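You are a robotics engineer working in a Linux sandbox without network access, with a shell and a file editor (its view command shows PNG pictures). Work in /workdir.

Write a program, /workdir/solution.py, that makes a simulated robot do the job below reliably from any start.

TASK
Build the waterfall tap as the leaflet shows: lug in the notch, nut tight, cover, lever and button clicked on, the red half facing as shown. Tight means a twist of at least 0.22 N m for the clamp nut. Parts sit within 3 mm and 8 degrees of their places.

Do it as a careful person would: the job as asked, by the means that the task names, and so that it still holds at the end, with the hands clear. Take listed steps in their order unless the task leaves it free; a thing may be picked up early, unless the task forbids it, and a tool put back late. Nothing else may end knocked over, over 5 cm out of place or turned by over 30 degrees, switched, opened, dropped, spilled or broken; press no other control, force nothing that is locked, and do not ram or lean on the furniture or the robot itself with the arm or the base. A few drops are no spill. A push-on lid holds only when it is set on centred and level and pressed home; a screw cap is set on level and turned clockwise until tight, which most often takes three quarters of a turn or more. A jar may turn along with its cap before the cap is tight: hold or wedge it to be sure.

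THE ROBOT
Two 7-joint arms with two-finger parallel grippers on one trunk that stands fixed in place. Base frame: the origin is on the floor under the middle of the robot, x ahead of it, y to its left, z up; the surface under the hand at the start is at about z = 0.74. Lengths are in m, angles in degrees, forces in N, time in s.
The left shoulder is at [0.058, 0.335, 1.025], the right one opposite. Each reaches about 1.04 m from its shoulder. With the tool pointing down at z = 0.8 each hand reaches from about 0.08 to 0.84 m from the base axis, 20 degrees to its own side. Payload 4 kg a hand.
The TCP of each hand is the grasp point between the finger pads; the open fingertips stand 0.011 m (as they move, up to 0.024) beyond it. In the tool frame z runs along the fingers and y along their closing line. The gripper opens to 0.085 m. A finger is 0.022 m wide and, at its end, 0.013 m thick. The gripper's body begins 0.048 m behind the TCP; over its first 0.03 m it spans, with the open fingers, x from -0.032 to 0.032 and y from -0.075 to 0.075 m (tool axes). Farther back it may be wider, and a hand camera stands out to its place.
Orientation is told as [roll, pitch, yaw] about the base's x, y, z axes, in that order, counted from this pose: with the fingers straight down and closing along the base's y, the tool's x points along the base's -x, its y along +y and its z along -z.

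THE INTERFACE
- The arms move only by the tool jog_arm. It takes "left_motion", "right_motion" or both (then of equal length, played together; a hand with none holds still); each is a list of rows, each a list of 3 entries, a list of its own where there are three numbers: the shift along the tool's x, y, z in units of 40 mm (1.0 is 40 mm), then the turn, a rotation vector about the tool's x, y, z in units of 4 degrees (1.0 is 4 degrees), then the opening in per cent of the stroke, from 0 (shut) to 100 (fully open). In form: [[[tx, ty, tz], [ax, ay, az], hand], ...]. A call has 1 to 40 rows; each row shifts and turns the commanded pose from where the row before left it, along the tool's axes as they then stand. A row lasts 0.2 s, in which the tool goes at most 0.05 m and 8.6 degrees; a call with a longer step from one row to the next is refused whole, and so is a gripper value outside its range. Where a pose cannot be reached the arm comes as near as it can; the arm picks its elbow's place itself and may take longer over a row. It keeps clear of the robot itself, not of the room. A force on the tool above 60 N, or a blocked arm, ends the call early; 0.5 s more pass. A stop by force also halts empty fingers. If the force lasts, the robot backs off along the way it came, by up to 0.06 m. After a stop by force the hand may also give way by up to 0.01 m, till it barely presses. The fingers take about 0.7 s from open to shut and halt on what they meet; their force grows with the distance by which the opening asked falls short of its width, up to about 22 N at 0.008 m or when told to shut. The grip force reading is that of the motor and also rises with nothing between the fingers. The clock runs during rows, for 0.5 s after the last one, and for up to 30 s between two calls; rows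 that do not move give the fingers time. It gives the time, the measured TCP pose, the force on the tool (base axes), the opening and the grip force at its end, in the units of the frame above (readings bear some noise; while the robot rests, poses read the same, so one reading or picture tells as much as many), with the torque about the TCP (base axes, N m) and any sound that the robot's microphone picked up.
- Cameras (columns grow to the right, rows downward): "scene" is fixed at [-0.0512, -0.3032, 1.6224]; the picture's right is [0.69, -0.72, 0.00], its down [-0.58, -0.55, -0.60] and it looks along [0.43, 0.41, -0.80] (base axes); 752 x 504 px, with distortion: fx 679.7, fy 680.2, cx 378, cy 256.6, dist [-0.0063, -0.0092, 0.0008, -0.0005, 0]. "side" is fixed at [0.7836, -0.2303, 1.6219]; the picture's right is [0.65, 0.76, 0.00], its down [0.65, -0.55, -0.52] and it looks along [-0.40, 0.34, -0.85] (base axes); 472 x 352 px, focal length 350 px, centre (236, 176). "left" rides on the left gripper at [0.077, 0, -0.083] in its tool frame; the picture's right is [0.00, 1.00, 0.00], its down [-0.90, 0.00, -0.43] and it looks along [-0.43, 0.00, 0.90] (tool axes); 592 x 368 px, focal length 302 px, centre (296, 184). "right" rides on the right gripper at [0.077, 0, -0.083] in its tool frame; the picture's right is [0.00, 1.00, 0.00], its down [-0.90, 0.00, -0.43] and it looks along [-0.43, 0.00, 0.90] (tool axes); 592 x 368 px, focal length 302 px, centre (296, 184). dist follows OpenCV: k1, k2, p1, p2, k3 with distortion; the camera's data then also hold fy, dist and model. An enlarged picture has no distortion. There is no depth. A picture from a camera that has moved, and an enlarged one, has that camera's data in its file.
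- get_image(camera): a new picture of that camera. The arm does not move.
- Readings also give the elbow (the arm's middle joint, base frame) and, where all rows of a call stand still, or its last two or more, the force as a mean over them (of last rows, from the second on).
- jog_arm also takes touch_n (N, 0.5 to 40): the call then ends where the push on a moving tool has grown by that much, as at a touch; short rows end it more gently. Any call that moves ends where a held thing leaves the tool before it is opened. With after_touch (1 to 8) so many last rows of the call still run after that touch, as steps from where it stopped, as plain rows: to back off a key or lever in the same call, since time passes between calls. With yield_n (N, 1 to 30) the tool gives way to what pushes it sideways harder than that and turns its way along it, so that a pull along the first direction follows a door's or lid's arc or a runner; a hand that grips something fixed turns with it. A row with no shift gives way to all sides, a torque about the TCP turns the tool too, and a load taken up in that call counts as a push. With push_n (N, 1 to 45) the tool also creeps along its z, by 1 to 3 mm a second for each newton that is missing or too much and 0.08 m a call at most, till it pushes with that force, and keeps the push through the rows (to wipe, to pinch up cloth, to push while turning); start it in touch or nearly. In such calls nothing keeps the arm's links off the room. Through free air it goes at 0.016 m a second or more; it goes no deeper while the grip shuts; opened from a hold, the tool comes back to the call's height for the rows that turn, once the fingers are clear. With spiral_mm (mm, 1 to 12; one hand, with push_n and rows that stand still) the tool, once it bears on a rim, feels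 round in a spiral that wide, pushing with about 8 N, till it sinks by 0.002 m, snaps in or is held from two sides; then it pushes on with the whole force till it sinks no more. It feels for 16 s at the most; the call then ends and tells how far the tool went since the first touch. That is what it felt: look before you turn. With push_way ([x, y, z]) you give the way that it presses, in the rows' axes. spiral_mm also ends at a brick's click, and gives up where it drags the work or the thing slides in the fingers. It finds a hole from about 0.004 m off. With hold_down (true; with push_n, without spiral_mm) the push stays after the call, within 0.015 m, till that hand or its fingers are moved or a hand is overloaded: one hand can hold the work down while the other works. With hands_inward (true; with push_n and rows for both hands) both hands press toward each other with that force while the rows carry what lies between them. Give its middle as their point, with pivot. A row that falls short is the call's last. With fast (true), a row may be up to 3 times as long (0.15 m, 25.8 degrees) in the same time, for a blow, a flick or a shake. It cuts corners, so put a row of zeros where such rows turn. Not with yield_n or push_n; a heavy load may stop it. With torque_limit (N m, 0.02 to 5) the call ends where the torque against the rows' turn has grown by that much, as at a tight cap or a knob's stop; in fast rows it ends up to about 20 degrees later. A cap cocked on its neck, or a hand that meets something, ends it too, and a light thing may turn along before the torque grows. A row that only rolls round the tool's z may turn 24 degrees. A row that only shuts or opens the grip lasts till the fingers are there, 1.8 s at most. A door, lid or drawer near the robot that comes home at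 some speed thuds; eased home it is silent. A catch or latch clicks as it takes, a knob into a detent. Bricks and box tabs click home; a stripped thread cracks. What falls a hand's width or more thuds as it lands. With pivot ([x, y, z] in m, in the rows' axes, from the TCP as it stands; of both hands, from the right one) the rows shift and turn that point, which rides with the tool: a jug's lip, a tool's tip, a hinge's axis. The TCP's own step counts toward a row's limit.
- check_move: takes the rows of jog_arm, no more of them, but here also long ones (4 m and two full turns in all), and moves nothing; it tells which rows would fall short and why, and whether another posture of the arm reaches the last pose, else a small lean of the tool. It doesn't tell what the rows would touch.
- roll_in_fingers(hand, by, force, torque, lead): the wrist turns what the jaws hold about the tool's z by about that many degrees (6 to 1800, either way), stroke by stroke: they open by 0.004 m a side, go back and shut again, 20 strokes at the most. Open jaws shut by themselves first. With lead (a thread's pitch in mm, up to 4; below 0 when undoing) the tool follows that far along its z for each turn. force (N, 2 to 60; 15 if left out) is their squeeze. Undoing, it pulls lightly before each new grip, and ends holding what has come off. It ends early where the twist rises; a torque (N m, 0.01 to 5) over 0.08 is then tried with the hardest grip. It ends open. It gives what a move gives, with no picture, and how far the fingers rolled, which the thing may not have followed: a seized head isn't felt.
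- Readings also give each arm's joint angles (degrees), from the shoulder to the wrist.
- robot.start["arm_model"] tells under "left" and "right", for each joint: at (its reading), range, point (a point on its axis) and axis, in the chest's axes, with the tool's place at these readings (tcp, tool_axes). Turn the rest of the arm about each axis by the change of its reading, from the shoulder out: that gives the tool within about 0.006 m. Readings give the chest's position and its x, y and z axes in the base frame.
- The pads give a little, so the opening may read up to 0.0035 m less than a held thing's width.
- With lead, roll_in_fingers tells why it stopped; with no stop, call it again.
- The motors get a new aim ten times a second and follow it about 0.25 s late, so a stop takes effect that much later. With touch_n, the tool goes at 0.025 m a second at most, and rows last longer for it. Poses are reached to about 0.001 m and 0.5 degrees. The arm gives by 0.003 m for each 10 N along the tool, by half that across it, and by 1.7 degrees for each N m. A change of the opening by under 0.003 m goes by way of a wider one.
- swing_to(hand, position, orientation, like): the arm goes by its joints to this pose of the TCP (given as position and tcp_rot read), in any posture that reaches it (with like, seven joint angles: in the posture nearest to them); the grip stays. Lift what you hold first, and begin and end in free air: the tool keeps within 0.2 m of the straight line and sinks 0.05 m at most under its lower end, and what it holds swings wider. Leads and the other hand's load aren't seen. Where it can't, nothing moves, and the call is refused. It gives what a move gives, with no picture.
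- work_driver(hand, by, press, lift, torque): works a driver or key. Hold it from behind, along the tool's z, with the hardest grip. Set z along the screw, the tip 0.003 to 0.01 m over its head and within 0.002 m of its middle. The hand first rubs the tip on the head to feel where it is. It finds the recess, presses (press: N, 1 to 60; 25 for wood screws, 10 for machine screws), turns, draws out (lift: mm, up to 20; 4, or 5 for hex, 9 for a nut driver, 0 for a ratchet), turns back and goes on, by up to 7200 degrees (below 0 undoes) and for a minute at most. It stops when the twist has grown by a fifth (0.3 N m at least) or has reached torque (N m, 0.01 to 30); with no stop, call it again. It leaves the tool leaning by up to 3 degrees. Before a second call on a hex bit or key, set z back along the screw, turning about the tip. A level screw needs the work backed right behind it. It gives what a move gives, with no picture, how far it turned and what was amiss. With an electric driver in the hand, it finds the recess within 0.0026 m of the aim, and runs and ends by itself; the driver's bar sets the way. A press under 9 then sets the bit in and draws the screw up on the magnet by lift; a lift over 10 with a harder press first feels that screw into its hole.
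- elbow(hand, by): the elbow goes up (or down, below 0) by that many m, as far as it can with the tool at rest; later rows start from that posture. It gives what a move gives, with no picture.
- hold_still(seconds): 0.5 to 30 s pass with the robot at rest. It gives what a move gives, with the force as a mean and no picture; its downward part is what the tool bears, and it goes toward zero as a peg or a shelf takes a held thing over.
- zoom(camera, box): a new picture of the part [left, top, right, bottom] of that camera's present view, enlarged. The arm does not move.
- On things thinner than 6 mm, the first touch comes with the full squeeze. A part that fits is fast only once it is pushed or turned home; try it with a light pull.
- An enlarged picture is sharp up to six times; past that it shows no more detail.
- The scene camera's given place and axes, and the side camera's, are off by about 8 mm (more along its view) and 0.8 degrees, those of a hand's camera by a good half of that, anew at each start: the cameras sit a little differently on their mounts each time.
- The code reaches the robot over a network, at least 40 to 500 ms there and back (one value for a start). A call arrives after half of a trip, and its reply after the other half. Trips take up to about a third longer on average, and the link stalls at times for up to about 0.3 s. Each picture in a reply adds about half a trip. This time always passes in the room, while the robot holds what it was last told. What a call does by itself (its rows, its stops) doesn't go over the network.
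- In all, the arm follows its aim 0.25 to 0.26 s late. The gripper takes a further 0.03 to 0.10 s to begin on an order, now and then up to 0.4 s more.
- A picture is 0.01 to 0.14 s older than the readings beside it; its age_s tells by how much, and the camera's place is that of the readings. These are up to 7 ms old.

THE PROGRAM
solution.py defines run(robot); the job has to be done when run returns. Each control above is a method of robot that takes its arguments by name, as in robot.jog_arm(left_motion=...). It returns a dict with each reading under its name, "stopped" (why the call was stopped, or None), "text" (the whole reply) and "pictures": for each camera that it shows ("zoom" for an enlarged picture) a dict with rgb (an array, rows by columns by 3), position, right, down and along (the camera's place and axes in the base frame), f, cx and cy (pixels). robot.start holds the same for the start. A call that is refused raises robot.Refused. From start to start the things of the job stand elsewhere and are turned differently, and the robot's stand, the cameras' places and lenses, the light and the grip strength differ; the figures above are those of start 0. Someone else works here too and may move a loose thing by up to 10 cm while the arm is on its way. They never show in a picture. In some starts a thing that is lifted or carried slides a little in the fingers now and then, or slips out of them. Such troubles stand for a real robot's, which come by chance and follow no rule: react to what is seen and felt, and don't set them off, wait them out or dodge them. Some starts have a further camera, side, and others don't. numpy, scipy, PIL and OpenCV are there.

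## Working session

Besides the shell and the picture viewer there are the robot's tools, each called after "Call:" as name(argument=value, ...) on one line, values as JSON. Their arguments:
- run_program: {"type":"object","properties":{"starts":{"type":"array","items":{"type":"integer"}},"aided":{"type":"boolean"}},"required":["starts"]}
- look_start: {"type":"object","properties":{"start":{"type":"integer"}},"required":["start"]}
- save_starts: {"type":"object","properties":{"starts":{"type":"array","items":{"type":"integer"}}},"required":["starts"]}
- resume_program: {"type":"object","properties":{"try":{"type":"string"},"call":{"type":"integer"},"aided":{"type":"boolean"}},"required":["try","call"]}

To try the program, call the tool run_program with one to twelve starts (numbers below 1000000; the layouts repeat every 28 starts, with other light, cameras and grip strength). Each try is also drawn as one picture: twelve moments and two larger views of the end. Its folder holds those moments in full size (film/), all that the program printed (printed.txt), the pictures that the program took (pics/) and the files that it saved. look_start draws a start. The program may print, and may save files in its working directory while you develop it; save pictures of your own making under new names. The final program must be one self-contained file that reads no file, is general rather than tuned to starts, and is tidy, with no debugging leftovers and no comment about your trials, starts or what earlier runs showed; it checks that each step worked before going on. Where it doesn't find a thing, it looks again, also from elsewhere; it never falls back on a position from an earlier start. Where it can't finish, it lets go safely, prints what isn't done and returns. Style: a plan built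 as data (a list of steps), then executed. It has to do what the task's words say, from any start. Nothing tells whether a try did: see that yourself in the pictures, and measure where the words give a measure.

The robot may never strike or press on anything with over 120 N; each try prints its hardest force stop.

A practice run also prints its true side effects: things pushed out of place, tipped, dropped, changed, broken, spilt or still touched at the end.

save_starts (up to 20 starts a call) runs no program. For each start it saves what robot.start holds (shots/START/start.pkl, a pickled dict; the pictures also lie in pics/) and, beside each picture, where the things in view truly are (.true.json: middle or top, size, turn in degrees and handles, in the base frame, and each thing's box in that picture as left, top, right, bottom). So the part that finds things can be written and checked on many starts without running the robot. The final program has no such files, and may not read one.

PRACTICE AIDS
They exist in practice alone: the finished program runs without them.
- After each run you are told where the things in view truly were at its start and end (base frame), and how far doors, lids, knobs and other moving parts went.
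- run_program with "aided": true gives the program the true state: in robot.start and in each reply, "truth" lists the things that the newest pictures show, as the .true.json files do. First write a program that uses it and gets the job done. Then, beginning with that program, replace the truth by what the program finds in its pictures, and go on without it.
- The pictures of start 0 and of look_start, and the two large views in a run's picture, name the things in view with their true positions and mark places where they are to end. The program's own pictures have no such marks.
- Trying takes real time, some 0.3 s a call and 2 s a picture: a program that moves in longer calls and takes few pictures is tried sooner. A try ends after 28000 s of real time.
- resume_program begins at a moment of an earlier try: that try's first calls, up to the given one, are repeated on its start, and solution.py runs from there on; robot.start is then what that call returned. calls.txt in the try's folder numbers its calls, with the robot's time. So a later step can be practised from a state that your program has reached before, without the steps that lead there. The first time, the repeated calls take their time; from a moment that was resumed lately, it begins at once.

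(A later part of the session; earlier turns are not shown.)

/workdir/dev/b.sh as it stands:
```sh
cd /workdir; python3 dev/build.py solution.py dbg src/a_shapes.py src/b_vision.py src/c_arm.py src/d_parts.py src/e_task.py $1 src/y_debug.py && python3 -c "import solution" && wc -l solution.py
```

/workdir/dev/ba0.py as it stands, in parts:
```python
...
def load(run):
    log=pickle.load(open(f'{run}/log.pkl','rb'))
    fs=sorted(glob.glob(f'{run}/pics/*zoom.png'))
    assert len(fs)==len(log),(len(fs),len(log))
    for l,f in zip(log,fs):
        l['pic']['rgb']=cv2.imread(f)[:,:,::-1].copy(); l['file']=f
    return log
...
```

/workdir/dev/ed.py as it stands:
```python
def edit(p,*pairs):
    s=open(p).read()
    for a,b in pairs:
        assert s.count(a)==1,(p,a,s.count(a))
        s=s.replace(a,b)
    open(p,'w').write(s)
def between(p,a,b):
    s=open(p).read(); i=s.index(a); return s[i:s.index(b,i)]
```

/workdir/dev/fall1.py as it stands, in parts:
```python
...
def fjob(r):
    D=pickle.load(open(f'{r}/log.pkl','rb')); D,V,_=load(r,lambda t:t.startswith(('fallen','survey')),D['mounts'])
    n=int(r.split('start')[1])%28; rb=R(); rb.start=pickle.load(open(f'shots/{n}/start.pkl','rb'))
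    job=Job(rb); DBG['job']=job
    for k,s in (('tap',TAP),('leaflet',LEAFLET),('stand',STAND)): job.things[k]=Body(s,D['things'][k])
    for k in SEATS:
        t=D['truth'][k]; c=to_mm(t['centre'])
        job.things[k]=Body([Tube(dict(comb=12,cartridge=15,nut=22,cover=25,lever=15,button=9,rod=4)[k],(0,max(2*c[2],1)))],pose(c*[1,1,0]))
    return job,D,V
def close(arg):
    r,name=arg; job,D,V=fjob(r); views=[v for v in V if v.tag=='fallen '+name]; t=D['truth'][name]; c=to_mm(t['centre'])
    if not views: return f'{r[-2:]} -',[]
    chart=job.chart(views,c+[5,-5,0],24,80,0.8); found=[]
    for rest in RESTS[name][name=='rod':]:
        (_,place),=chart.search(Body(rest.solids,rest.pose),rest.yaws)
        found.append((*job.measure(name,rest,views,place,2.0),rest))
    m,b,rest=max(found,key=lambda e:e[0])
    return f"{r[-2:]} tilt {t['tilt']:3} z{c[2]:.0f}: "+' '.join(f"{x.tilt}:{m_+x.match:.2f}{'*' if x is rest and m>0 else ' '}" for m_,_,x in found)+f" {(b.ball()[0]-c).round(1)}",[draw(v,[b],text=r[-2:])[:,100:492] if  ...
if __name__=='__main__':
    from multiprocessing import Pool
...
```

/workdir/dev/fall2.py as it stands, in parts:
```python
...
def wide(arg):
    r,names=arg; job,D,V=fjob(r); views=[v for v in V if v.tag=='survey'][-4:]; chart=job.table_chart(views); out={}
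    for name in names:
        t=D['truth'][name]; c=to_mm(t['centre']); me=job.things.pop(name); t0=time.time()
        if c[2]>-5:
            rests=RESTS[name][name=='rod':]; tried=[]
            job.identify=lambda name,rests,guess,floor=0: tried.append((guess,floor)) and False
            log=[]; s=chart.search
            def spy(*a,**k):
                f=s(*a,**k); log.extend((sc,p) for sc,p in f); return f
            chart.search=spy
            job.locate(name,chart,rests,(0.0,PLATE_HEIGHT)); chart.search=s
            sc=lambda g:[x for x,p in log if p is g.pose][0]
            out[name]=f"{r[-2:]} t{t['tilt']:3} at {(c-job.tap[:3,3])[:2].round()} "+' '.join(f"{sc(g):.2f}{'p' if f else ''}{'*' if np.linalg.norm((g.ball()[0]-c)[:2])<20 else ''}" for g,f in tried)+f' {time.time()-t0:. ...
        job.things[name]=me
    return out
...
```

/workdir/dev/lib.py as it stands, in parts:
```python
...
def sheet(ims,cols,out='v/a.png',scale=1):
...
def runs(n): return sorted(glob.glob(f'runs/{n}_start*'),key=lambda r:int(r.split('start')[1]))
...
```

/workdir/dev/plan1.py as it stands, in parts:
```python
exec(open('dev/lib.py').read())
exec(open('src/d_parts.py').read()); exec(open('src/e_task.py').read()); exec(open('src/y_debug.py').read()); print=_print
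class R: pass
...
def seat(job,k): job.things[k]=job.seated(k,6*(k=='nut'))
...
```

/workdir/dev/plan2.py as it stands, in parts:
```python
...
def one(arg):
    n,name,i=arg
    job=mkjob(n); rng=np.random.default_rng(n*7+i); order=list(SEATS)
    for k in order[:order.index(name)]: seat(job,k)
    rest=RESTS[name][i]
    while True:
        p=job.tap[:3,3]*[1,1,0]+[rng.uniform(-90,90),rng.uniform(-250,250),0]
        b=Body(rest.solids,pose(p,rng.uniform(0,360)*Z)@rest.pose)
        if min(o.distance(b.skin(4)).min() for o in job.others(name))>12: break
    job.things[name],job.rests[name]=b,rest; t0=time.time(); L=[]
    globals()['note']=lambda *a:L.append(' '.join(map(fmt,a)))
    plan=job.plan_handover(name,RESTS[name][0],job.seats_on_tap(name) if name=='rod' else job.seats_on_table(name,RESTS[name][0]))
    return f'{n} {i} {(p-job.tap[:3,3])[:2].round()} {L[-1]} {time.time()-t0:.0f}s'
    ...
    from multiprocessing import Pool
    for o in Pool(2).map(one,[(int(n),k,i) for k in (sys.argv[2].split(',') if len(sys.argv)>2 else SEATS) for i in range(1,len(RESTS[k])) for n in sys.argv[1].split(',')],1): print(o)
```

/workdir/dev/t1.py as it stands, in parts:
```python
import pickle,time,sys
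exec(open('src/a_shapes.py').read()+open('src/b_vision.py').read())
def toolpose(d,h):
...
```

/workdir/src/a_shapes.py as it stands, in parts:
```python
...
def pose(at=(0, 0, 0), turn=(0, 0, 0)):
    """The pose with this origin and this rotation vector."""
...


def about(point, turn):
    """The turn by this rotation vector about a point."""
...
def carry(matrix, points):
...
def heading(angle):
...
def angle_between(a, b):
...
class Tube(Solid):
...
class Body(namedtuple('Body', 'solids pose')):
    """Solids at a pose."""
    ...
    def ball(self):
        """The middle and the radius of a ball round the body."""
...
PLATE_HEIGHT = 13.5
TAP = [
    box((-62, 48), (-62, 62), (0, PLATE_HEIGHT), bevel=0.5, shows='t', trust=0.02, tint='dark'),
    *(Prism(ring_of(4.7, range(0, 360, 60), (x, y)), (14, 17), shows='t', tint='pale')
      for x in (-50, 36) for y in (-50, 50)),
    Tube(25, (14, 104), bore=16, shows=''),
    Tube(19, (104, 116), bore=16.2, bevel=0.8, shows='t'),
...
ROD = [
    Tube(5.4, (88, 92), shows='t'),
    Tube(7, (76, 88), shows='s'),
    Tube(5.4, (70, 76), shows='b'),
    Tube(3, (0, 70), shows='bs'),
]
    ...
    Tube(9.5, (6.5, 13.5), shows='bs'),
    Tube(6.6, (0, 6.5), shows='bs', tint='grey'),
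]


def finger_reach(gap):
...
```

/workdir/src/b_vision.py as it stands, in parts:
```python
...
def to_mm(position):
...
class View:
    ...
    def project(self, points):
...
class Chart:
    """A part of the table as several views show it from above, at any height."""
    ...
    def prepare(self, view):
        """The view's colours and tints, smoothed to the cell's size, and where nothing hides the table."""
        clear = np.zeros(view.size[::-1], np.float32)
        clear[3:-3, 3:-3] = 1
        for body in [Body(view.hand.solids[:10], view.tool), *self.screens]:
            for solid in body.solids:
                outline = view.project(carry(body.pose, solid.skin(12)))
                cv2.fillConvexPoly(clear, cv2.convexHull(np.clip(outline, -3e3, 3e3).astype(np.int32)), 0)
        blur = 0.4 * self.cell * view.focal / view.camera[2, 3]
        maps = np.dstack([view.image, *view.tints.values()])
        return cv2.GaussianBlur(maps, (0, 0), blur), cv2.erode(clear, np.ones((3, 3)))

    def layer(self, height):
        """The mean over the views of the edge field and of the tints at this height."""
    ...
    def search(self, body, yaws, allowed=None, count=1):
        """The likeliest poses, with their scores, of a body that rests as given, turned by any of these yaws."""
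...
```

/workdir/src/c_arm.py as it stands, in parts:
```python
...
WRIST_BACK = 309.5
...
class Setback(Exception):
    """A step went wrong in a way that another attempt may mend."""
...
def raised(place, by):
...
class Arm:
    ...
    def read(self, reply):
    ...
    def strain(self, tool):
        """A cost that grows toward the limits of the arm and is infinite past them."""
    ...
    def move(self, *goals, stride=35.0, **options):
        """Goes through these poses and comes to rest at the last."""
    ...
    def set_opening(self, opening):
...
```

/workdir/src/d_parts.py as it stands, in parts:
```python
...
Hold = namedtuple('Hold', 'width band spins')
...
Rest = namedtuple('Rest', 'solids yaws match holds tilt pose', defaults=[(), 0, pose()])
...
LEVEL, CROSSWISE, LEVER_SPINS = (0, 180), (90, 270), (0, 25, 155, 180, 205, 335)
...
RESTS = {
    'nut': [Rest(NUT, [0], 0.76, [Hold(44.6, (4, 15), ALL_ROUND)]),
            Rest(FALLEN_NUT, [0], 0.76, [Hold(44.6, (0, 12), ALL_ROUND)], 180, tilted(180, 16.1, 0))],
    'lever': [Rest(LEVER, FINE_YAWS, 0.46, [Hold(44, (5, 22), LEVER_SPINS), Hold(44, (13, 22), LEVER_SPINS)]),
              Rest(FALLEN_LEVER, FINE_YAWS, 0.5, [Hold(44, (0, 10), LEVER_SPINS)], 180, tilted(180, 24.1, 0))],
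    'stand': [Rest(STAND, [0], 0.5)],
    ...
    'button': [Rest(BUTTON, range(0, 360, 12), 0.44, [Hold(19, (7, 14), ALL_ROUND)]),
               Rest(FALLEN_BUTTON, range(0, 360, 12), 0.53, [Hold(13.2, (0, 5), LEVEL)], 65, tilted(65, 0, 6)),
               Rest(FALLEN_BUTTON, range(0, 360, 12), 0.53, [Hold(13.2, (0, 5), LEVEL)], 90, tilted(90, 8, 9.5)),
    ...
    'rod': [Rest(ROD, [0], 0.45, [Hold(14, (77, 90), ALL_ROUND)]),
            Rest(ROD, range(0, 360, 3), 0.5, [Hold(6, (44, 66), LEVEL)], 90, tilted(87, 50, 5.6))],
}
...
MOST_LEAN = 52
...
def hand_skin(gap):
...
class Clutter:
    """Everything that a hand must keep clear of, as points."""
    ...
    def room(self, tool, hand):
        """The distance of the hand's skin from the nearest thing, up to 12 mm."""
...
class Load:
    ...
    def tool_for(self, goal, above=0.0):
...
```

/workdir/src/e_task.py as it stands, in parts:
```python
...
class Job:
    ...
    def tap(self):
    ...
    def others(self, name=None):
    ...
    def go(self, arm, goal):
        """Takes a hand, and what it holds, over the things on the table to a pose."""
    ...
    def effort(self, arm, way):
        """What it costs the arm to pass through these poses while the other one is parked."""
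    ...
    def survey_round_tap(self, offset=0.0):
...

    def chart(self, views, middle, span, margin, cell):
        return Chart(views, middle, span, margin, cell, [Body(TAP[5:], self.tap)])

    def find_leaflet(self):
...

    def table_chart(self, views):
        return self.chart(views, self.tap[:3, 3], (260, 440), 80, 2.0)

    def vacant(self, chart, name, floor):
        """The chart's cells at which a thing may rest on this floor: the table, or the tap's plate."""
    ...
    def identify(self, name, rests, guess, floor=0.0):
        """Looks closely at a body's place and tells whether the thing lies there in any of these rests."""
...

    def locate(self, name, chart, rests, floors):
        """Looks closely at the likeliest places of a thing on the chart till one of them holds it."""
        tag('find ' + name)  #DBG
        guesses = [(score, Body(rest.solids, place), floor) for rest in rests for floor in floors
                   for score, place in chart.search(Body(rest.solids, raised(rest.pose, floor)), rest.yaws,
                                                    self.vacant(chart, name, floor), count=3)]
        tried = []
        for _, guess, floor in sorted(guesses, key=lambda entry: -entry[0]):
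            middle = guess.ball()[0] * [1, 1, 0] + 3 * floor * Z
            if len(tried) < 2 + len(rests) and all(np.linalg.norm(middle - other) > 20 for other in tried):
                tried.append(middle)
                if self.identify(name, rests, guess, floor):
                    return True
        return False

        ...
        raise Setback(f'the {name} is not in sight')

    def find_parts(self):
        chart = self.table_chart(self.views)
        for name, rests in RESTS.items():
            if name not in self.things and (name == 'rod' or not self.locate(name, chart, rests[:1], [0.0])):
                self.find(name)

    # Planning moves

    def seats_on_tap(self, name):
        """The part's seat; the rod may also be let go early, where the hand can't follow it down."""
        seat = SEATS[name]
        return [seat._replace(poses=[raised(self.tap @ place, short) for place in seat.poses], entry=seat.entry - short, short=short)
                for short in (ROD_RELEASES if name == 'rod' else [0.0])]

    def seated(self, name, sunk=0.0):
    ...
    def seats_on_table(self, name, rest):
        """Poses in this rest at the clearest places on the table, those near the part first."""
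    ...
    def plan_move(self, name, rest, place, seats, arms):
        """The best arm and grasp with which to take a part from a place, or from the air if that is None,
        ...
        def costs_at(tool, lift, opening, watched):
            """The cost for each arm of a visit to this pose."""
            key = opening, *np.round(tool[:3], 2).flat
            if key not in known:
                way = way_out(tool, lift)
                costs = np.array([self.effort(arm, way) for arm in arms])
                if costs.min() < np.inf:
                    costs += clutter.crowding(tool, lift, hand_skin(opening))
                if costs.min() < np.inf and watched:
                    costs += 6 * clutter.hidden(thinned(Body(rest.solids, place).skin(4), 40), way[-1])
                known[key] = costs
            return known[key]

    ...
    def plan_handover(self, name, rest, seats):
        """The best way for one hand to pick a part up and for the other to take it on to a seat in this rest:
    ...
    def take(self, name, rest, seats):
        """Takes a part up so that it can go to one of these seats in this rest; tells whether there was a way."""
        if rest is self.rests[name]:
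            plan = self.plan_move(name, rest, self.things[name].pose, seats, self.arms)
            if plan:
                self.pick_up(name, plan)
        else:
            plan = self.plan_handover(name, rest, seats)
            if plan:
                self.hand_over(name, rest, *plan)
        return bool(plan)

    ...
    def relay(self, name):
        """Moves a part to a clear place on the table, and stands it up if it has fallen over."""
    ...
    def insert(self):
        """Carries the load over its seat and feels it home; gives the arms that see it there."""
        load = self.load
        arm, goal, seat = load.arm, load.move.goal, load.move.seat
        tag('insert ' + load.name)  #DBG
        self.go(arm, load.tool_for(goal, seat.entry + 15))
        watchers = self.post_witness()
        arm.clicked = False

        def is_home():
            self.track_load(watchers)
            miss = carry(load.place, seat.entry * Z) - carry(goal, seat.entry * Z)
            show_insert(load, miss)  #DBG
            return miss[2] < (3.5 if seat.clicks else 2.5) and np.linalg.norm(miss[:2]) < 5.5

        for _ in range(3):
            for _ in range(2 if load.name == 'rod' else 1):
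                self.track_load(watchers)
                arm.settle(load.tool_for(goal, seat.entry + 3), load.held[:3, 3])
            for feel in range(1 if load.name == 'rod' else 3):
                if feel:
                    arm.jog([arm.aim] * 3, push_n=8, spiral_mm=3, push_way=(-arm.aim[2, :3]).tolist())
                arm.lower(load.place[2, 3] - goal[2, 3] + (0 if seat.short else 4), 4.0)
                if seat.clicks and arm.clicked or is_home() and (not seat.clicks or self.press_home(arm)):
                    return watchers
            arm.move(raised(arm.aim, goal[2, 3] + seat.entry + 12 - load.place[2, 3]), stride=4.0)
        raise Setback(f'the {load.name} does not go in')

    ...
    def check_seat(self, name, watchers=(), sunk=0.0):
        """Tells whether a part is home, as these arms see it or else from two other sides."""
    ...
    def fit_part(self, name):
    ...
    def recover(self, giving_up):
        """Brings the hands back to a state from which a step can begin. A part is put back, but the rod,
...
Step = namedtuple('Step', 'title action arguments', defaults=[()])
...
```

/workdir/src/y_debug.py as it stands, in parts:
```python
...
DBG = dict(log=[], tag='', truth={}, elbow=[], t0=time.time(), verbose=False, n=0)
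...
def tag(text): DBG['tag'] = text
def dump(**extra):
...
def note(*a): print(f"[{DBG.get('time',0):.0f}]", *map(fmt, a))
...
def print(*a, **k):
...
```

```bash
cd /workdir; cat > dev/fall3.py <<'E'
exec(open('dev/fall1.py').read().rsplit("if __name__",1)[0])
ims=[]
for r in [runs('029')[int(i)] for i in sys.argv[1].split(',')]:
    job,D,V=fjob(r); views=[v for v in V if v.tag=='survey'][-4:]; chart=job.table_chart(views)
    pts=np.dstack([chart.sheet,np.full(chart.sheet.shape[:2],6.0)]); tot=0;cnt=0
    for v,(maps,clear) in zip(views,chart.sources):
        uv=v.project(pts).astype(np.float32); w=cv2.remap(clear,uv,None,cv2.INTER_NEAREST)[...,None]
        tot=tot+w*cv2.remap(v.rgb.astype(np.float32),uv,None,cv2.INTER_LINEAR); cnt=cnt+w
    im=(tot/np.maximum(cnt,1))[:,:,::-1].astype(np.uint8); L=chart.layer(6.0)
    g=cv2.cvtColor((L['grey']*255).astype(np.uint8),cv2.COLOR_GRAY2BGR); g[...,0]=np.maximum(g[...,0],(cnt[...,0]*30).astype(np.uint8))
    ims.append(np.vstack([np.rot90(x,1)[:,::-1] for x in (im,g)]))
sheet(ims,3,'v/a.png',1)
E
python3 dev/fall3.py 0,1,3
```

```text
(no output)
```

View /workdir/v/a.png

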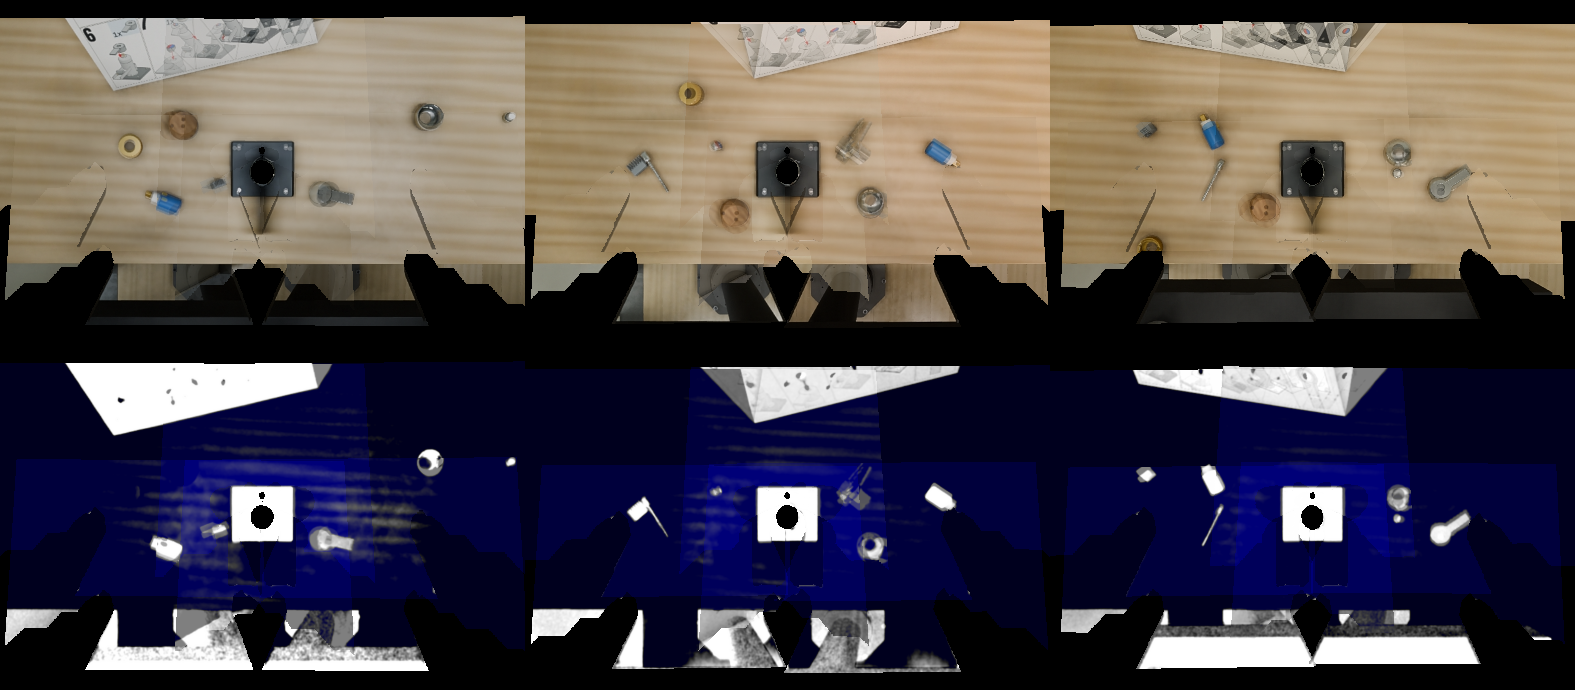

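```bash
cd /workdir; cat > /tmp/e3.py <<'E'
exec(open('dev/ed.py').read())
edit('src/b_vision.py',("cv2.erode(clear, np.ones((3, 3)))","cv2.erode(clear, np.ones((5, 5)))"))
edit('src/a_shapes.py',("""    Tube(6.6, (0, 6.5), shows='bs', tint='grey'),
]
""","""    Tube(6.6, (0, 6.5), shows='bs', tint='grey'),
]
FALLEN_ROD = [ROD[0], Tube(7, (76, 88), shows='s', tint='grey'), ROD[2], Tube(3, (0, 70), shows='bs', tint='grey')]
"""))
edit('src/d_parts.py',("Rest(ROD, range(0, 360, 3)","Rest(FALLEN_ROD, range(0, 360, 3)"))
edit('src/e_task.py',("""    def chart(self, views, middle, span, margin, cell):
        return Chart(views, middle, span, margin, cell, [Body(TAP[5:], self.tap)])
""","""    def chart(self, views, middle, span, margin, cell, screens=()):
        return Chart(views, middle, span, margin, cell, [Body(TAP[5:], self.tap), *screens])
"""),("""        return self.chart(views, self.tap[:3, 3], (260, 440), 80, 2.0)
""","""        \"\"\"A chart of the table, without the things that are known.\"\"\"
        return self.chart(views, self.tap[:3, 3] + 40 * X, (220, 500), 80, 2.0, self.others('tap'))
"""))
edit('dev/fall1.py',("""    m,b,rest=max(found,key=lambda e:e[0])
""","""    m,b,rest=max(found,key=lambda e:e[0])
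    if m>0: pickle.dump((RESTS[name].index(rest),b.pose),open(f'{r}/{name}.pkl','wb'))
"""),("""    return job,D,V
""","""        if os.path.exists(f'{r}/{k}.pkl'): i,p=pickle.load(open(f'{r}/{k}.pkl','rb')); job.things[k]=Body(RESTS[k][i].solids,p); job.rests[k]=RESTS[k][i]
    return job,D,V
"""))
edit('dev/fall2.py',("chart=job.table_chart(views); out={}","out={}"),("t0=time.time()\n","t0=time.time(); chart=job.table_chart(views)\n"))
E
python3 /tmp/e3.py; export OMP_NUM_THREADS=1 OPENBLAS_NUM_THREADS=1; python3 dev/fall1.py comb,button,nut,cover,lever,cartridge,rod | tail -11;  time python3 dev/fall2.py comb,button,rod
```

```text
rod
  29 -
  30 tilt  87 z5: 90:0.49  [2.2 2.6 2.2]
  32 tilt  87 z5: 90:0.48  [2.7 0.9 2.2]
  33 tilt  87 z5: 90:0.48  [ 0.1 -1.2  2.2]
  34 tilt  87 z5: 90:0.46  [2.6 0.7 2.2]
  36 tilt  87 z5: 90:0.50* [-0.6  0.1  2.2]
  37 tilt  87 z5: 90:0.51* [ 1.  -0.6  2.2]
  38 tilt  87 z5: 90:0.51* [0.1 1.7 2.2]
  39 tilt  87 z5: 90:0.48  [ 3.  -1.2  2.2]
  40 tilt   2 z50: 90:0.01  [-13.9  19.4 -42.8]
comb
   29 t 90 at [-23.  90.] 0.16* 0.16p 0.14p 0.14 0.13 0.11 29s
   30 t 90 at [ 13. 300.] 0.22* 0.18 0.15 0.14p 0.14p 0.13p 29s
   32 t 90 at [ 92. 197.] 0.42* 0.14 0.13p 0.13p 0.12p 0.12p 27s
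   33 t 90 at [ 84. 326.] 0.21* 0.13p 0.13p 0.13 0.12p 0.12p 27s
   34 t 90 at [  74. -169.] 0.23* 0.14p 0.13p 0.13 0.13p 0.13p 28s
   36 t 90 at [ -58. -114.] 0.20* 0.16 0.13p 0.13p 0.12p 0.10 26s
   37 t 90 at [-56. 303.] 0.24* 0.13p 0.13p 0.12 0.12p 0.11 21s
   38 t 90 at [136. 203.] 0.48* 0.13p 0.12p 0.12p 0.09p 0.09 21s
   39 t 90 at [-43. 226.] 0.32* 0.13p 0.12p 0.12p 0.12p 0.11p 22s
   40 t 90 at [ -22. -182.] 0.26* 0.14 0.13p 0.13p 0.12p 0.12p 25s
button
   29 t180 at [ 111. -493.] 0.35* 0.20p 0.18p 0.16p 0.15p 0.14 11s
   30 t 90 at [ 52. 141.] 0.24p 0.22p 0.19p 0.18* 0.17p 0.16 11s
   None
   33 t180 at [  -1. -169.] 0.42* 0.24p 0.20p 0.19p 0.17p 0.14 11s
   34 t 65 at [  23. -297.] 0.28* 0.25 0.24p 0.18p 0.18p 0.18p 10s
   36 t 65 at [ 32. -97.] 0.26* 0.18p 0.18p 0.18p 0.15p 0.12 8s
   37 t 90 at [ 73. 138.] 0.24p 0.20* 0.19p 0.19p 0.17p 0.11 7s
   38 t180 at [ -14. -243.] 0.56* 0.27p 0.20p 0.17p 0.15p 0.11 8s
   39 t  0 at [ 28. -92.] 0.30* 0.23p 0.22p 0.19p 0.11 0.11 9s
   40 t180 at [ 82. 147.] 0.47* 0.24p 0.22p 0.20p 0.17 0.17p 9s
rod
   None
   30 t 87 at [  0. 264.] 0.29p 0.28p 0.24* 13s
   32 t 87 at [-12. 180.] 0.31p 0.28p 0.19* 12s
   33 t 87 at [-16. 200.] 0.32p 0.30p 0.23* 13s
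   34 t 87 at [-29. 270.] 0.31p 0.29p 0.18 11s
   36 t 87 at [  2. 143.] 0.27p 0.27p 0.26* 9s
   37 t 87 at [129. 274.] 0.34* 0.28p 0.26p 10s
   38 t 87 at [102. 348.] 0.45* 0.29p 0.26 9s
   39 t 87 at [  4. 181.] 0.26p 0.26p 0.23p 11s
   40 t  2 at [ 27. 197.] 0.29p 0.25p 0.25 11s
real	3m56.215s
user	7m18.514s
sys	0m5.603s
```

```bash
cd /workdir; cat > /tmp/e4.py <<'E'
exec(open('dev/ed.py').read())
s=open('src/e_task.py').read()
a=s.index("    def locate(self"); b=s.index("    # Planning moves")
s=s[:a]+'''    def locate(self, name, chart, rests, floor=0.0):
        """Looks closely at the likeliest places of a thing on the chart till one of them holds it."""
        tag('find ' + name)  #DBG
        vacant, tried = self.vacant(chart, name, floor), []
        guesses = [(score, Body(rest.solids, place)) for rest in rests
                   for score, place in chart.search(Body(rest.solids, raised(rest.pose, floor)), rest.yaws, vacant, count=3)]
        for _, guess in sorted(guesses, key=lambda entry: -entry[0]):
            middle = guess.ball()[0][:2]
            if len(tried) < 3 and all(np.linalg.norm(middle - other) > 20 for other in tried):
                tried.append(middle)
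                if self.identify(name, rests, guess, floor):
                    return True
        return False

    def find(self, name):
        """Seeks a thing in new pictures of the whole table, however it may lie, and then on its seat."""
        for offset in (0, 40, -30):
            views, rests = self.survey_round_tap(offset), RESTS[name]
            if name == 'rod':
                rests = rests[1:]
                self.locate('stand', self.table_chart(views, 'stand'), RESTS['stand'])
            chart = self.table_chart(views, name)
            if name in self.things or any(self.locate(name, chart, rests, floor) for floor in (0.0, PLATE_HEIGHT)):
                return
            if name in self.handled:
                self.check_seat(name)
                if name in self.things:
                    return
        raise Setback(f'the {name} is not in sight')

    def find_parts(self):
        chart = self.table_chart(self.views)
        for name, rests in RESTS.items():
            if name not in self.things and (name == 'rod' or not self.locate(name, chart, rests[:1])):
                self.find(name)

'''+s[b:]
open('src/e_task.py','w').write(s)
edit('src/e_task.py',('''    def table_chart(self, views):
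        """A chart of the table, without the things that are known."""
        return self.chart(views, self.tap[:3, 3] + 40 * X, (220, 500), 80, 2.0, self.others('tap'))
''','''    def table_chart(self, views, sought=None):
        """A chart of the table, without the things whose places are known."""
        known = [body for name, body in self.things.items() if name not in ('tap', sought)]
        return self.chart(views, self.tap[:3, 3] + 40 * X, (220, 500), 80, 2.0, known)
'''),
("""            return miss[2] < (3.5 if seat.clicks else 2.5) and np.linalg.norm(miss[:2]) < 5.5
""","""            return miss[2] < seat.play and np.linalg.norm(miss[:2]) < 5.5
"""))
edit('src/d_parts.py',("range(0, 360, 3), 0.5,","range(0, 360, 3), 0.37,"))
edit('dev/fall2.py',("rests,(0.0,PLATE_HEIGHT))","rests)"),("""{'*' if np.linalg.norm((g.ball()[0]-c)[:2])<20 else ''}""","""({np.linalg.norm((g.ball()[0]-c)[:2]):.0f})"""))
E
python3 /tmp/e4.py; export OMP_NUM_THREADS=1 OPENBLAS_NUM_THREADS=1; python3 dev/fall2.py rod; time python3 dev/plan2.py 8,19,12 | cut -c1-200
```

```text
rod
   None
   30 t 87 at [  0. 264.] 0.24(3) 0.17(330) 6s
   32 t 87 at [-12. 180.] 0.19(3) 0.17(115) 0.16(183) 6s
   33 t 87 at [-16. 200.] 0.23(1) 0.18(267) 0.16(134) 6s
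   34 t 87 at [-29. 270.] 0.18(338) 0.16(205) 0.15(0) 6s
   36 t 87 at [  2. 143.] 0.26(2) 0.18(77) 0.18(186) 6s
   37 t 87 at [129. 274.] 0.34(4) 0.23(22) 6s
   38 t 87 at [102. 348.] 0.45(2) 0.26(24) 7s
   39 t 87 at [  4. 181.] 0.18(4) 0.16(115) 0.14(206) 7s
   40 t  2 at [ 27. 197.] 0.25(200) 0.19(265) 6s
8 1 [-13. 113.] handover comb 53 cost 9.96 giver right room 5.00 postures [-23.  17.   0. 109. -41.  80. 118.] [ 44.  28.   0.  88. -50.  41. -24.] leans [45, 45] 4s
19 1 [ 50. -99.] handover comb 108 cost 11.62 giver left room 5.00 postures [ 18.  34.   0.  79. -50.  61.  83.] [  3.  30.   0.  85. -48.  71.   4.] leans [45, 45] 9s
12 1 [-82. -14.] handover comb None 2s
8 2 [-34. 190.] handover comb 97 cost 12.06 giver right room 6.59 postures [-26.  20.   0. 109. -45.  83. 123.] [ 42.  28.   0.  93. -65.  39.  -9.] leans [51, 51] 6s
19 2 [   9. -110.] handover comb 108 cost 11.54 giver left room 3.00 postures [ 18.  34.   0.  79. -50.  61.  83.] [  3.  30.   0.  85. -48.  71. -86.] leans [45, 45] 8s
12 2 [  21. -162.] handover comb 109 cost 11.47 giver right room 3.00 postures [-16.  15.   0. 111. -45.  75. -66.] [ 40.  24.   0.  95. -53.  43.  73.] leans [45, 45] 6s
8 3 [ 16. 163.] handover comb 36 cost 9.20 giver left room 5.83 postures [  30.   43.    0.  117. -118.   80.   60.] [-29.  43.   0. 116. -62. 100. -30.] leans [90, 90] 5s
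19 3 [ -67. -215.] handover comb 88 cost 7.80 giver right room 5.83 postures [-13.  50.   0.  94. -79.  98. -17.] [  13.   50.    0.   93. -101.   82.   72.] leans [90, 90] 8s
12 3 [ 13. 142.] handover comb None 3s
8 1 [-13. 113.] handover cartridge 315 cost 9.49 giver right room 15.23 postures [-24.  18.   0. 109. -41.  79. 120.] [ 44.  28.   0.  88. -50.  41.  51.] leans [45, 45] 15s
19 1 [ -81. -112.] handover cartridge 815 cost 9.60 giver left room 14.71 postures [ 21.  25.   0. 103. -77.  33. -49.] [  4.  19.   0. 109. -71.  46.  47.] leans [52, 52] 23s
12 1 [-76. 238.] handover cartridge 350 cost 11.22 giver left room 14.42 postures [ 34.  22.   0. 103. -58.  43.  84.] [ -9.  13.   0. 111. -47.  72. -26.] leans [45, 45] 13s
8 1 [-13. 113.] handover nut 90 cost 8.43 giver right room 13.13 postures [-34.  44.   0. 113. -59. 103. -32.] [  36.   44.    0.  111. -123.   76.   58.] leans [90, 90] 11s
19 1 [ 50. -99.] handover nut 204 cost 7.47 giver right room 8.17 postures [-11.  50.   0.  95. -81.  97. -17.] [  13.   50.    0.   93. -101.   82.   57.] leans [90, 90] 12s
12 1 [   5. -179.] handover nut 87 cost 11.15 giver left room 7.67 postures [  26.   37.    0.  121. -113.   75.  -17.] [-23.  37.   0. 121. -68.  92.  58.] leans [84, 84] 15s
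8 1 [-13. 113.] handover cover 90 cost 8.27 giver right room 6.07 postures [-33.  44.   0. 113. -59. 103.  -2.] [  36.   44.    0.  111. -123.   76.   58.] leans [90, 90] 9s
19 1 [ -81. -112.] handover cover 204 cost 7.14 giver left room 6.07 postures [  9.  50.   0.  95. -98.  85.  58.] [ -7.  49.   0.  96. -84.  94.  -1.] leans [90, 90] 13s
12 1 [   5. -179.] handover cover 82 cost 9.54 giver right room 6.07 postures [-27.  42.   0. 118. -64.  99.   0.] [  30.   43.    0.  117. -118.   80.   60.] leans [90, 90] 18s
8 1 [ -29. -156.] handover lever 66 cost 13.25 giver right room 3.00 postures [-38.  42.   0. 117. -60. 100.  30.] [  38.   42.    0.  116. -132.   75.   57.] leans [89, 89] 24s
19 1 [ -81. -112.] handover lever 131 cost 8.86 giver left room 3.00 postures [  8.  50.   0.  95. -96.  86.  43.] [ -7.  49.   0.  96. -84.  94.  44.] leans [90, 90] 8s
12 1 [   5. -179.] handover lever 60 cost 11.22 giver right room 3.00 postures [-29.  43.   0. 116. -63. 100.  30.] [  30.   43.    0.  117. -118.   80.   55.] leans [90, 90] 25s
8 1 [-13. 113.] handover button None 1s
19 1 [ 50. -99.] handover button None 1s
12 1 [-82. -14.] handover button None 1s
8 2 [-34. 190.] handover button 557 cost 13.11 giver right room 4.14 postures [-26.  20.   0. 109. -45.  83. 123.] [ 42.  28.   0.  93. -65.  39.  -9.] leans [51, 51] 24s
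19 2 [   9. -110.] handover button 641 cost 11.68 giver left room 2.00 postures [ 18.  34.   0.  79. -50.  61.  83.] [  3.  30.   0.  85. -48.  71.  64.] leans [45, 45] 24s
12 2 [  21. -162.] handover button 652 cost 12.59 giver left room 2.00 postures [ 35.  22.   0. 101. -57.  44.  80.] [ -9.  13.   0. 111. -47.  72. -41.] leans [45, 45] 24s
8 3 [ 16. 163.] handover button 234 cost 10.94 giver left room 2.00 postures [  30.   43.    0.  117. -118.   80.   45.] [-29.  43.   0. 116. -62. 100. -15.] leans [90, 90] 25s
19 3 [ -67. -215.] handover button 516 cost 10.60 giver left room 2.00 postures [  7.  50.   0.  95. -96.  86.  58.] [ -7.  49.   0.  96. -84.  94.  14.] leans [90, 90] 28s
12 3 [ 13. 142.] handover button 213 cost 10.04 giver left room 2.00 postures [  23.   42.    0.  121. -112.   83.   32.] [-23.  42.   0. 120. -68.  97.  31.] leans [90, 90] 23s
8 1 [ -29. -156.] handover rod 700 cost 12.18 giver right room 9.86 postures [-24.  17.   0. 109. -41.  79. -61.] [ 44.  28.   0.  88. -50.  41.  -9.] leans [45, 45] 28s
19 1 [-83. -86.] handover rod 641 cost 12.25 giver left room 9.86 postures [ 18.  34.   0.  81. -51.  61.  85.] [  3.  30.   0.  85. -48.  71.   4.] leans [45, 45] 35s
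12 1 [   5. -179.] handover rod 637 cost 11.21 giver right room 9.86 postures [-17.  15.   0. 112. -45.  75. -64.] [ 40.  24.   0.  95. -53.  43. -17.] leans [45, 45] 33s
real	4m9.505s
user	7m50.931s
sys	0m0.269s
```

```bash
cd /workdir; cat > dev/elb2.py <<'E'
exec(open('dev/lib.py').read())
for n in sys.argv[1].split(','):
  for r in runs(n):
    if not os.path.exists(f'{r}/log.pkl'): continue
    D=pickle.load(open(f'{r}/log.pkl','rb')); ty=D['things']['tap'][1,3]; E=[e for e in D['elbow'] if e[1]=='left']
    e=max(E,key=lambda e:e[2][1]); tg=[l['tag'] for l in D['log'] if l['time']<=e[0]]
    if e[2][1]*1000-ty>float(sys.argv[2]): print(r[5:],f'ty {ty:.0f} elbow rel {e[2][1]*1000-ty:.0f}',np.round(e[2],2),'t',e[0],tg[-1:],e[4],np.round(e[3]))
E
python3 dev/elb2.py 026,027,028,029 490; grep -h -i "force\|blocked" runs/027*/trace.txt | cut -c1-250 | head
```

```text
026_start24 ty -80 elbow rel 498 [-0.04  0.42  1.42] t 680.1 ['insert lever'] [380. 159. 430.] [  36.  -19.   19.  111.  -17.   54. -110.]
026_start27 ty -130 elbow rel 504 [0.03 0.37 1.44] t 166.3 ['find stand'] [260. 180. 300.] [ 47.  -7.   9. 114.   1.  73.  56.]
027_start2 ty 20 elbow rel 555 [0.22 0.57 1.33] t 395.5 ['pick nut'] [539. 238. 179.] [-55.  45. -64. 117.   3.  16.  71.]
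027_start9 ty -80 elbow rel 566 [0.37 0.49 1.26] t 369.7 ['pick nut'] [506. 206.  30.] [-25.  57. -18. 103. -47.  46. 146.]
027_start25 ty -80 elbow rel 558 [0.27 0.48 1.36] t 426.1 ['pick cover'] [403.  91. 182.] [-33.  39. -54. 118. -26.  34.  82.]
028_start7 ty 20 elbow rel 528 [0.23 0.55 1.34] t 0.0 [] [500. 379. 307.] [-49.  43. -85.  82.  43.  93. 148.]
029_start32 ty -30 elbow rel 545 [0.24 0.51 1.36] t 0.0 [] [390. 243. 374.] [133. -39.  69.  92.  37. 102. 120.]
029_start36 ty -130 elbow rel 516 [0.04 0.39 1.44] t 540.5 ['survey'] [261. 180. 300.] [ 68.  -8.  28. 115.   4.  73. -42.]
029_start37 ty -81 elbow rel 512 [0.2  0.43 1.41] t 485.0 ['pick cartridge'] [467. 138. 183.] [-32.  25. -55. 130.   1.   3.  76.]
    [396] set down nut l [539.1 238.2 179.3] F[-0.6  0.2 -0.1] gap 44.1 | row 23 (left hand): the arm was blocked (upper arm on something outside) | the left upper arm leant on something, up to 32 N | stops so far: 1
Could not tip nut: stopped in row 23 (left hand): the arm was blocked (upper arm on something outside); the commanded pose is now the measured one
    [561] set down rod l [521.8 284.9 177.7] F[ 0.1 -0.1  0.3] gap 14.0 | row 23 (left hand): the arm was blocked | the left upper arm leant on something, up to 110 N | hardest press of base, trunk or arm so far: 103 N | stops so far: 2
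Could not tip rod: stopped in row 23 (left hand): the arm was blocked; the commanded pose is now the measured one
    [369] set down nut l [417.6 115.9 181.9] F[-0.6 -0.4  0.2] gap 45.1 | row 23 (left hand): the arm was blocked (upper arm on something outside) | the left upper arm leant on something, up to 71 N | hardest press of base, trunk or arm so far: 70 N 
Could not tip nut: stopped in row 23 (left hand): the arm was blocked (upper arm on something outside); the commanded pose is now the measured one
    [426] set down cover l [402.8  90.6 182.3] F[0.4 0.6 0. ] gap 50.0 | row 24 (left hand): the arm was blocked (upper arm on something outside) | the left upper arm leant on something, up to 62 N | hardest press of base, trunk or arm so far: 70 N |
Could not tip cover: stopped in row 24 (left hand): the arm was blocked (upper arm on something outside); the commanded pose is now the measured one
    [374] set down nut l [504.  240.   82.2] F[0.3 0.9 0. ] gap 61.2 | row 9 (left hand): the arm was blocked (upper arm on something outside) | the left upper arm leant on something, up to 69 N | hardest press of base, trunk or arm so far: 66 N | st
Could not tip nut: stopped in row 9 (left hand): the arm was blocked (upper arm on something outside); the commanded pose is now the measured one
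```

```bash
cd /workdir; cat > /tmp/e5.py <<'E'
exec(open('dev/ed.py').read())
edit('src/e_task.py',("""            return miss[2] < seat.play and np.linalg.norm(miss[:2]) < 5.5
""","""            return miss[2] < play and np.linalg.norm(miss[:2]) < 5.5
"""),("""        arm.clicked = False

""","""        arm.clicked = False
        play = seat.entry - 5 if load.name == 'rod' else 3.5 if seat.clicks else 2.5

"""),
("        if rest is self.rests[name]:\n","        if abs(rest.tilt - self.rests[name].tilt) < 90:\n"),
("""                costs = np.array([self.effort(arm, way) for arm in arms])
""","""                upright = angle_between(tool[:3, 2], -Z) < MOST_LEAN + 3
                costs = np.array([self.effort(arm, way) if upright else np.inf for arm in arms])
"""))
edit('src/d_parts.py',("0.53, [Hold(13.2, (0, 5), LEVEL)], 65","0.53, [], 65"))
edit('dev/plan2.py',("""    plan=job.plan_handover(""","""    if rest.tilt<90:
        m=job.plan_move(name,RESTS[name][0],b.pose,job.seats_on_table(name,RESTS[name][0]),job.arms)
        return f'{n} {i} '+(f"{m.arm.side} {m.cost:.1f} leans {angle_between((b.pose@m.pick)[:3,2],-Z):.0f} {angle_between((m.goal@m.pick)[:3,2],-Z):.0f}" if m else 'None')+f' {time.time()-t0:.0f}s'
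    plan=job.plan_handover("""),("for i in range(1,len(RESTS[k]))","for i in (map(int,sys.argv[3].split(',')) if len(sys.argv)>3 else range(1,len(RESTS[k])))"))
E
python3 /tmp/e5.py; export OMP_NUM_THREADS=1 OPENBLAS_NUM_THREADS=1; python3 dev/plan2.py 8,19,12,0,1,2,3,16 button 1 | cut -c1-200
cat > dev/h_drop2.py <<'E'


def true_centre(name):
    return to_mm(DBG['truth'][name]['centre'])
def drop(job, name):
    rng = np.random.default_rng(int(job.tap[0, 3] * 1000 + job.robot.start['left_position'][0] * 1e6) + len(job.handled))
    if name not in job.things: job.find(name)
    if job.rests[name].tilt: return
    rest = RESTS[name][0]
    seats = job.seats_on_table(name, rest)
    if not job.take(name, rest, seats): return print('Could not plan', name)
    load = job.load; arm = load.arm
    for _ in range(50):
        lean = rng.uniform(25, 45) * heading(rng.uniform(0, 360))
        tool = load.tool_for(load.move.goal, rng.uniform(90, 130)); tool = about(tool[:3, 3], lean) @ tool
        if arm.strain(tool) < 3 and Clutter(job.others(name)).room(tool, hand_skin(60)) >= 12 and carry(tool, -WRIST_BACK * Z)[1] < arm.leftmost - 100: break
    else: tool = load.tool_for(load.move.goal, 130)
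    job.go(arm, tool); arm.set_opening(85); job.load = None
    job.recover(False)
def mend(job, name):
    note('MEND', name)
    if name == 'rod': return job.fit_part(name)
    if name not in job.things: job.find(name)
    note('FOUND', name, job.rests[name].tilt, 'true', DBG['truth'][name]['tilt'])
    for _ in range(2):
        if job.rests[name].tilt: job.relay(name)
    note('MENDED', name, job.rests[name].tilt, 'true', DBG['truth'][name]['tilt'])
_perform = perform
def perform(job, step):
    ok = _perform(job, step)
    return ok or step.title.startswith(('drop', 'mend'))
PLAN = PLAN[:4] + [Step(t + n, f, [n]) for n in ('lever', 'cover', 'nut', 'comb', 'button', 'rod') for t, f in (('drop ', drop), ('mend ', mend))] + [PLAN[-1]]
E
sh dev/b.sh dev/h_drop2.py
```

```text
8 1 right 13.2 leans 18 52 6s
19 1 right 5.5 leans 53 12 3s
12 1 None 2s
0 1 left 6.6 leans 41 24 2s
1 1 left 9.2 leans 23 42 4s
2 1 left 7.7 leans 41 24 2s
3 1 left 6.7 leans 41 24 4s
16 1 right 9.0 leans 13 52 3s
1738 solution.py
```

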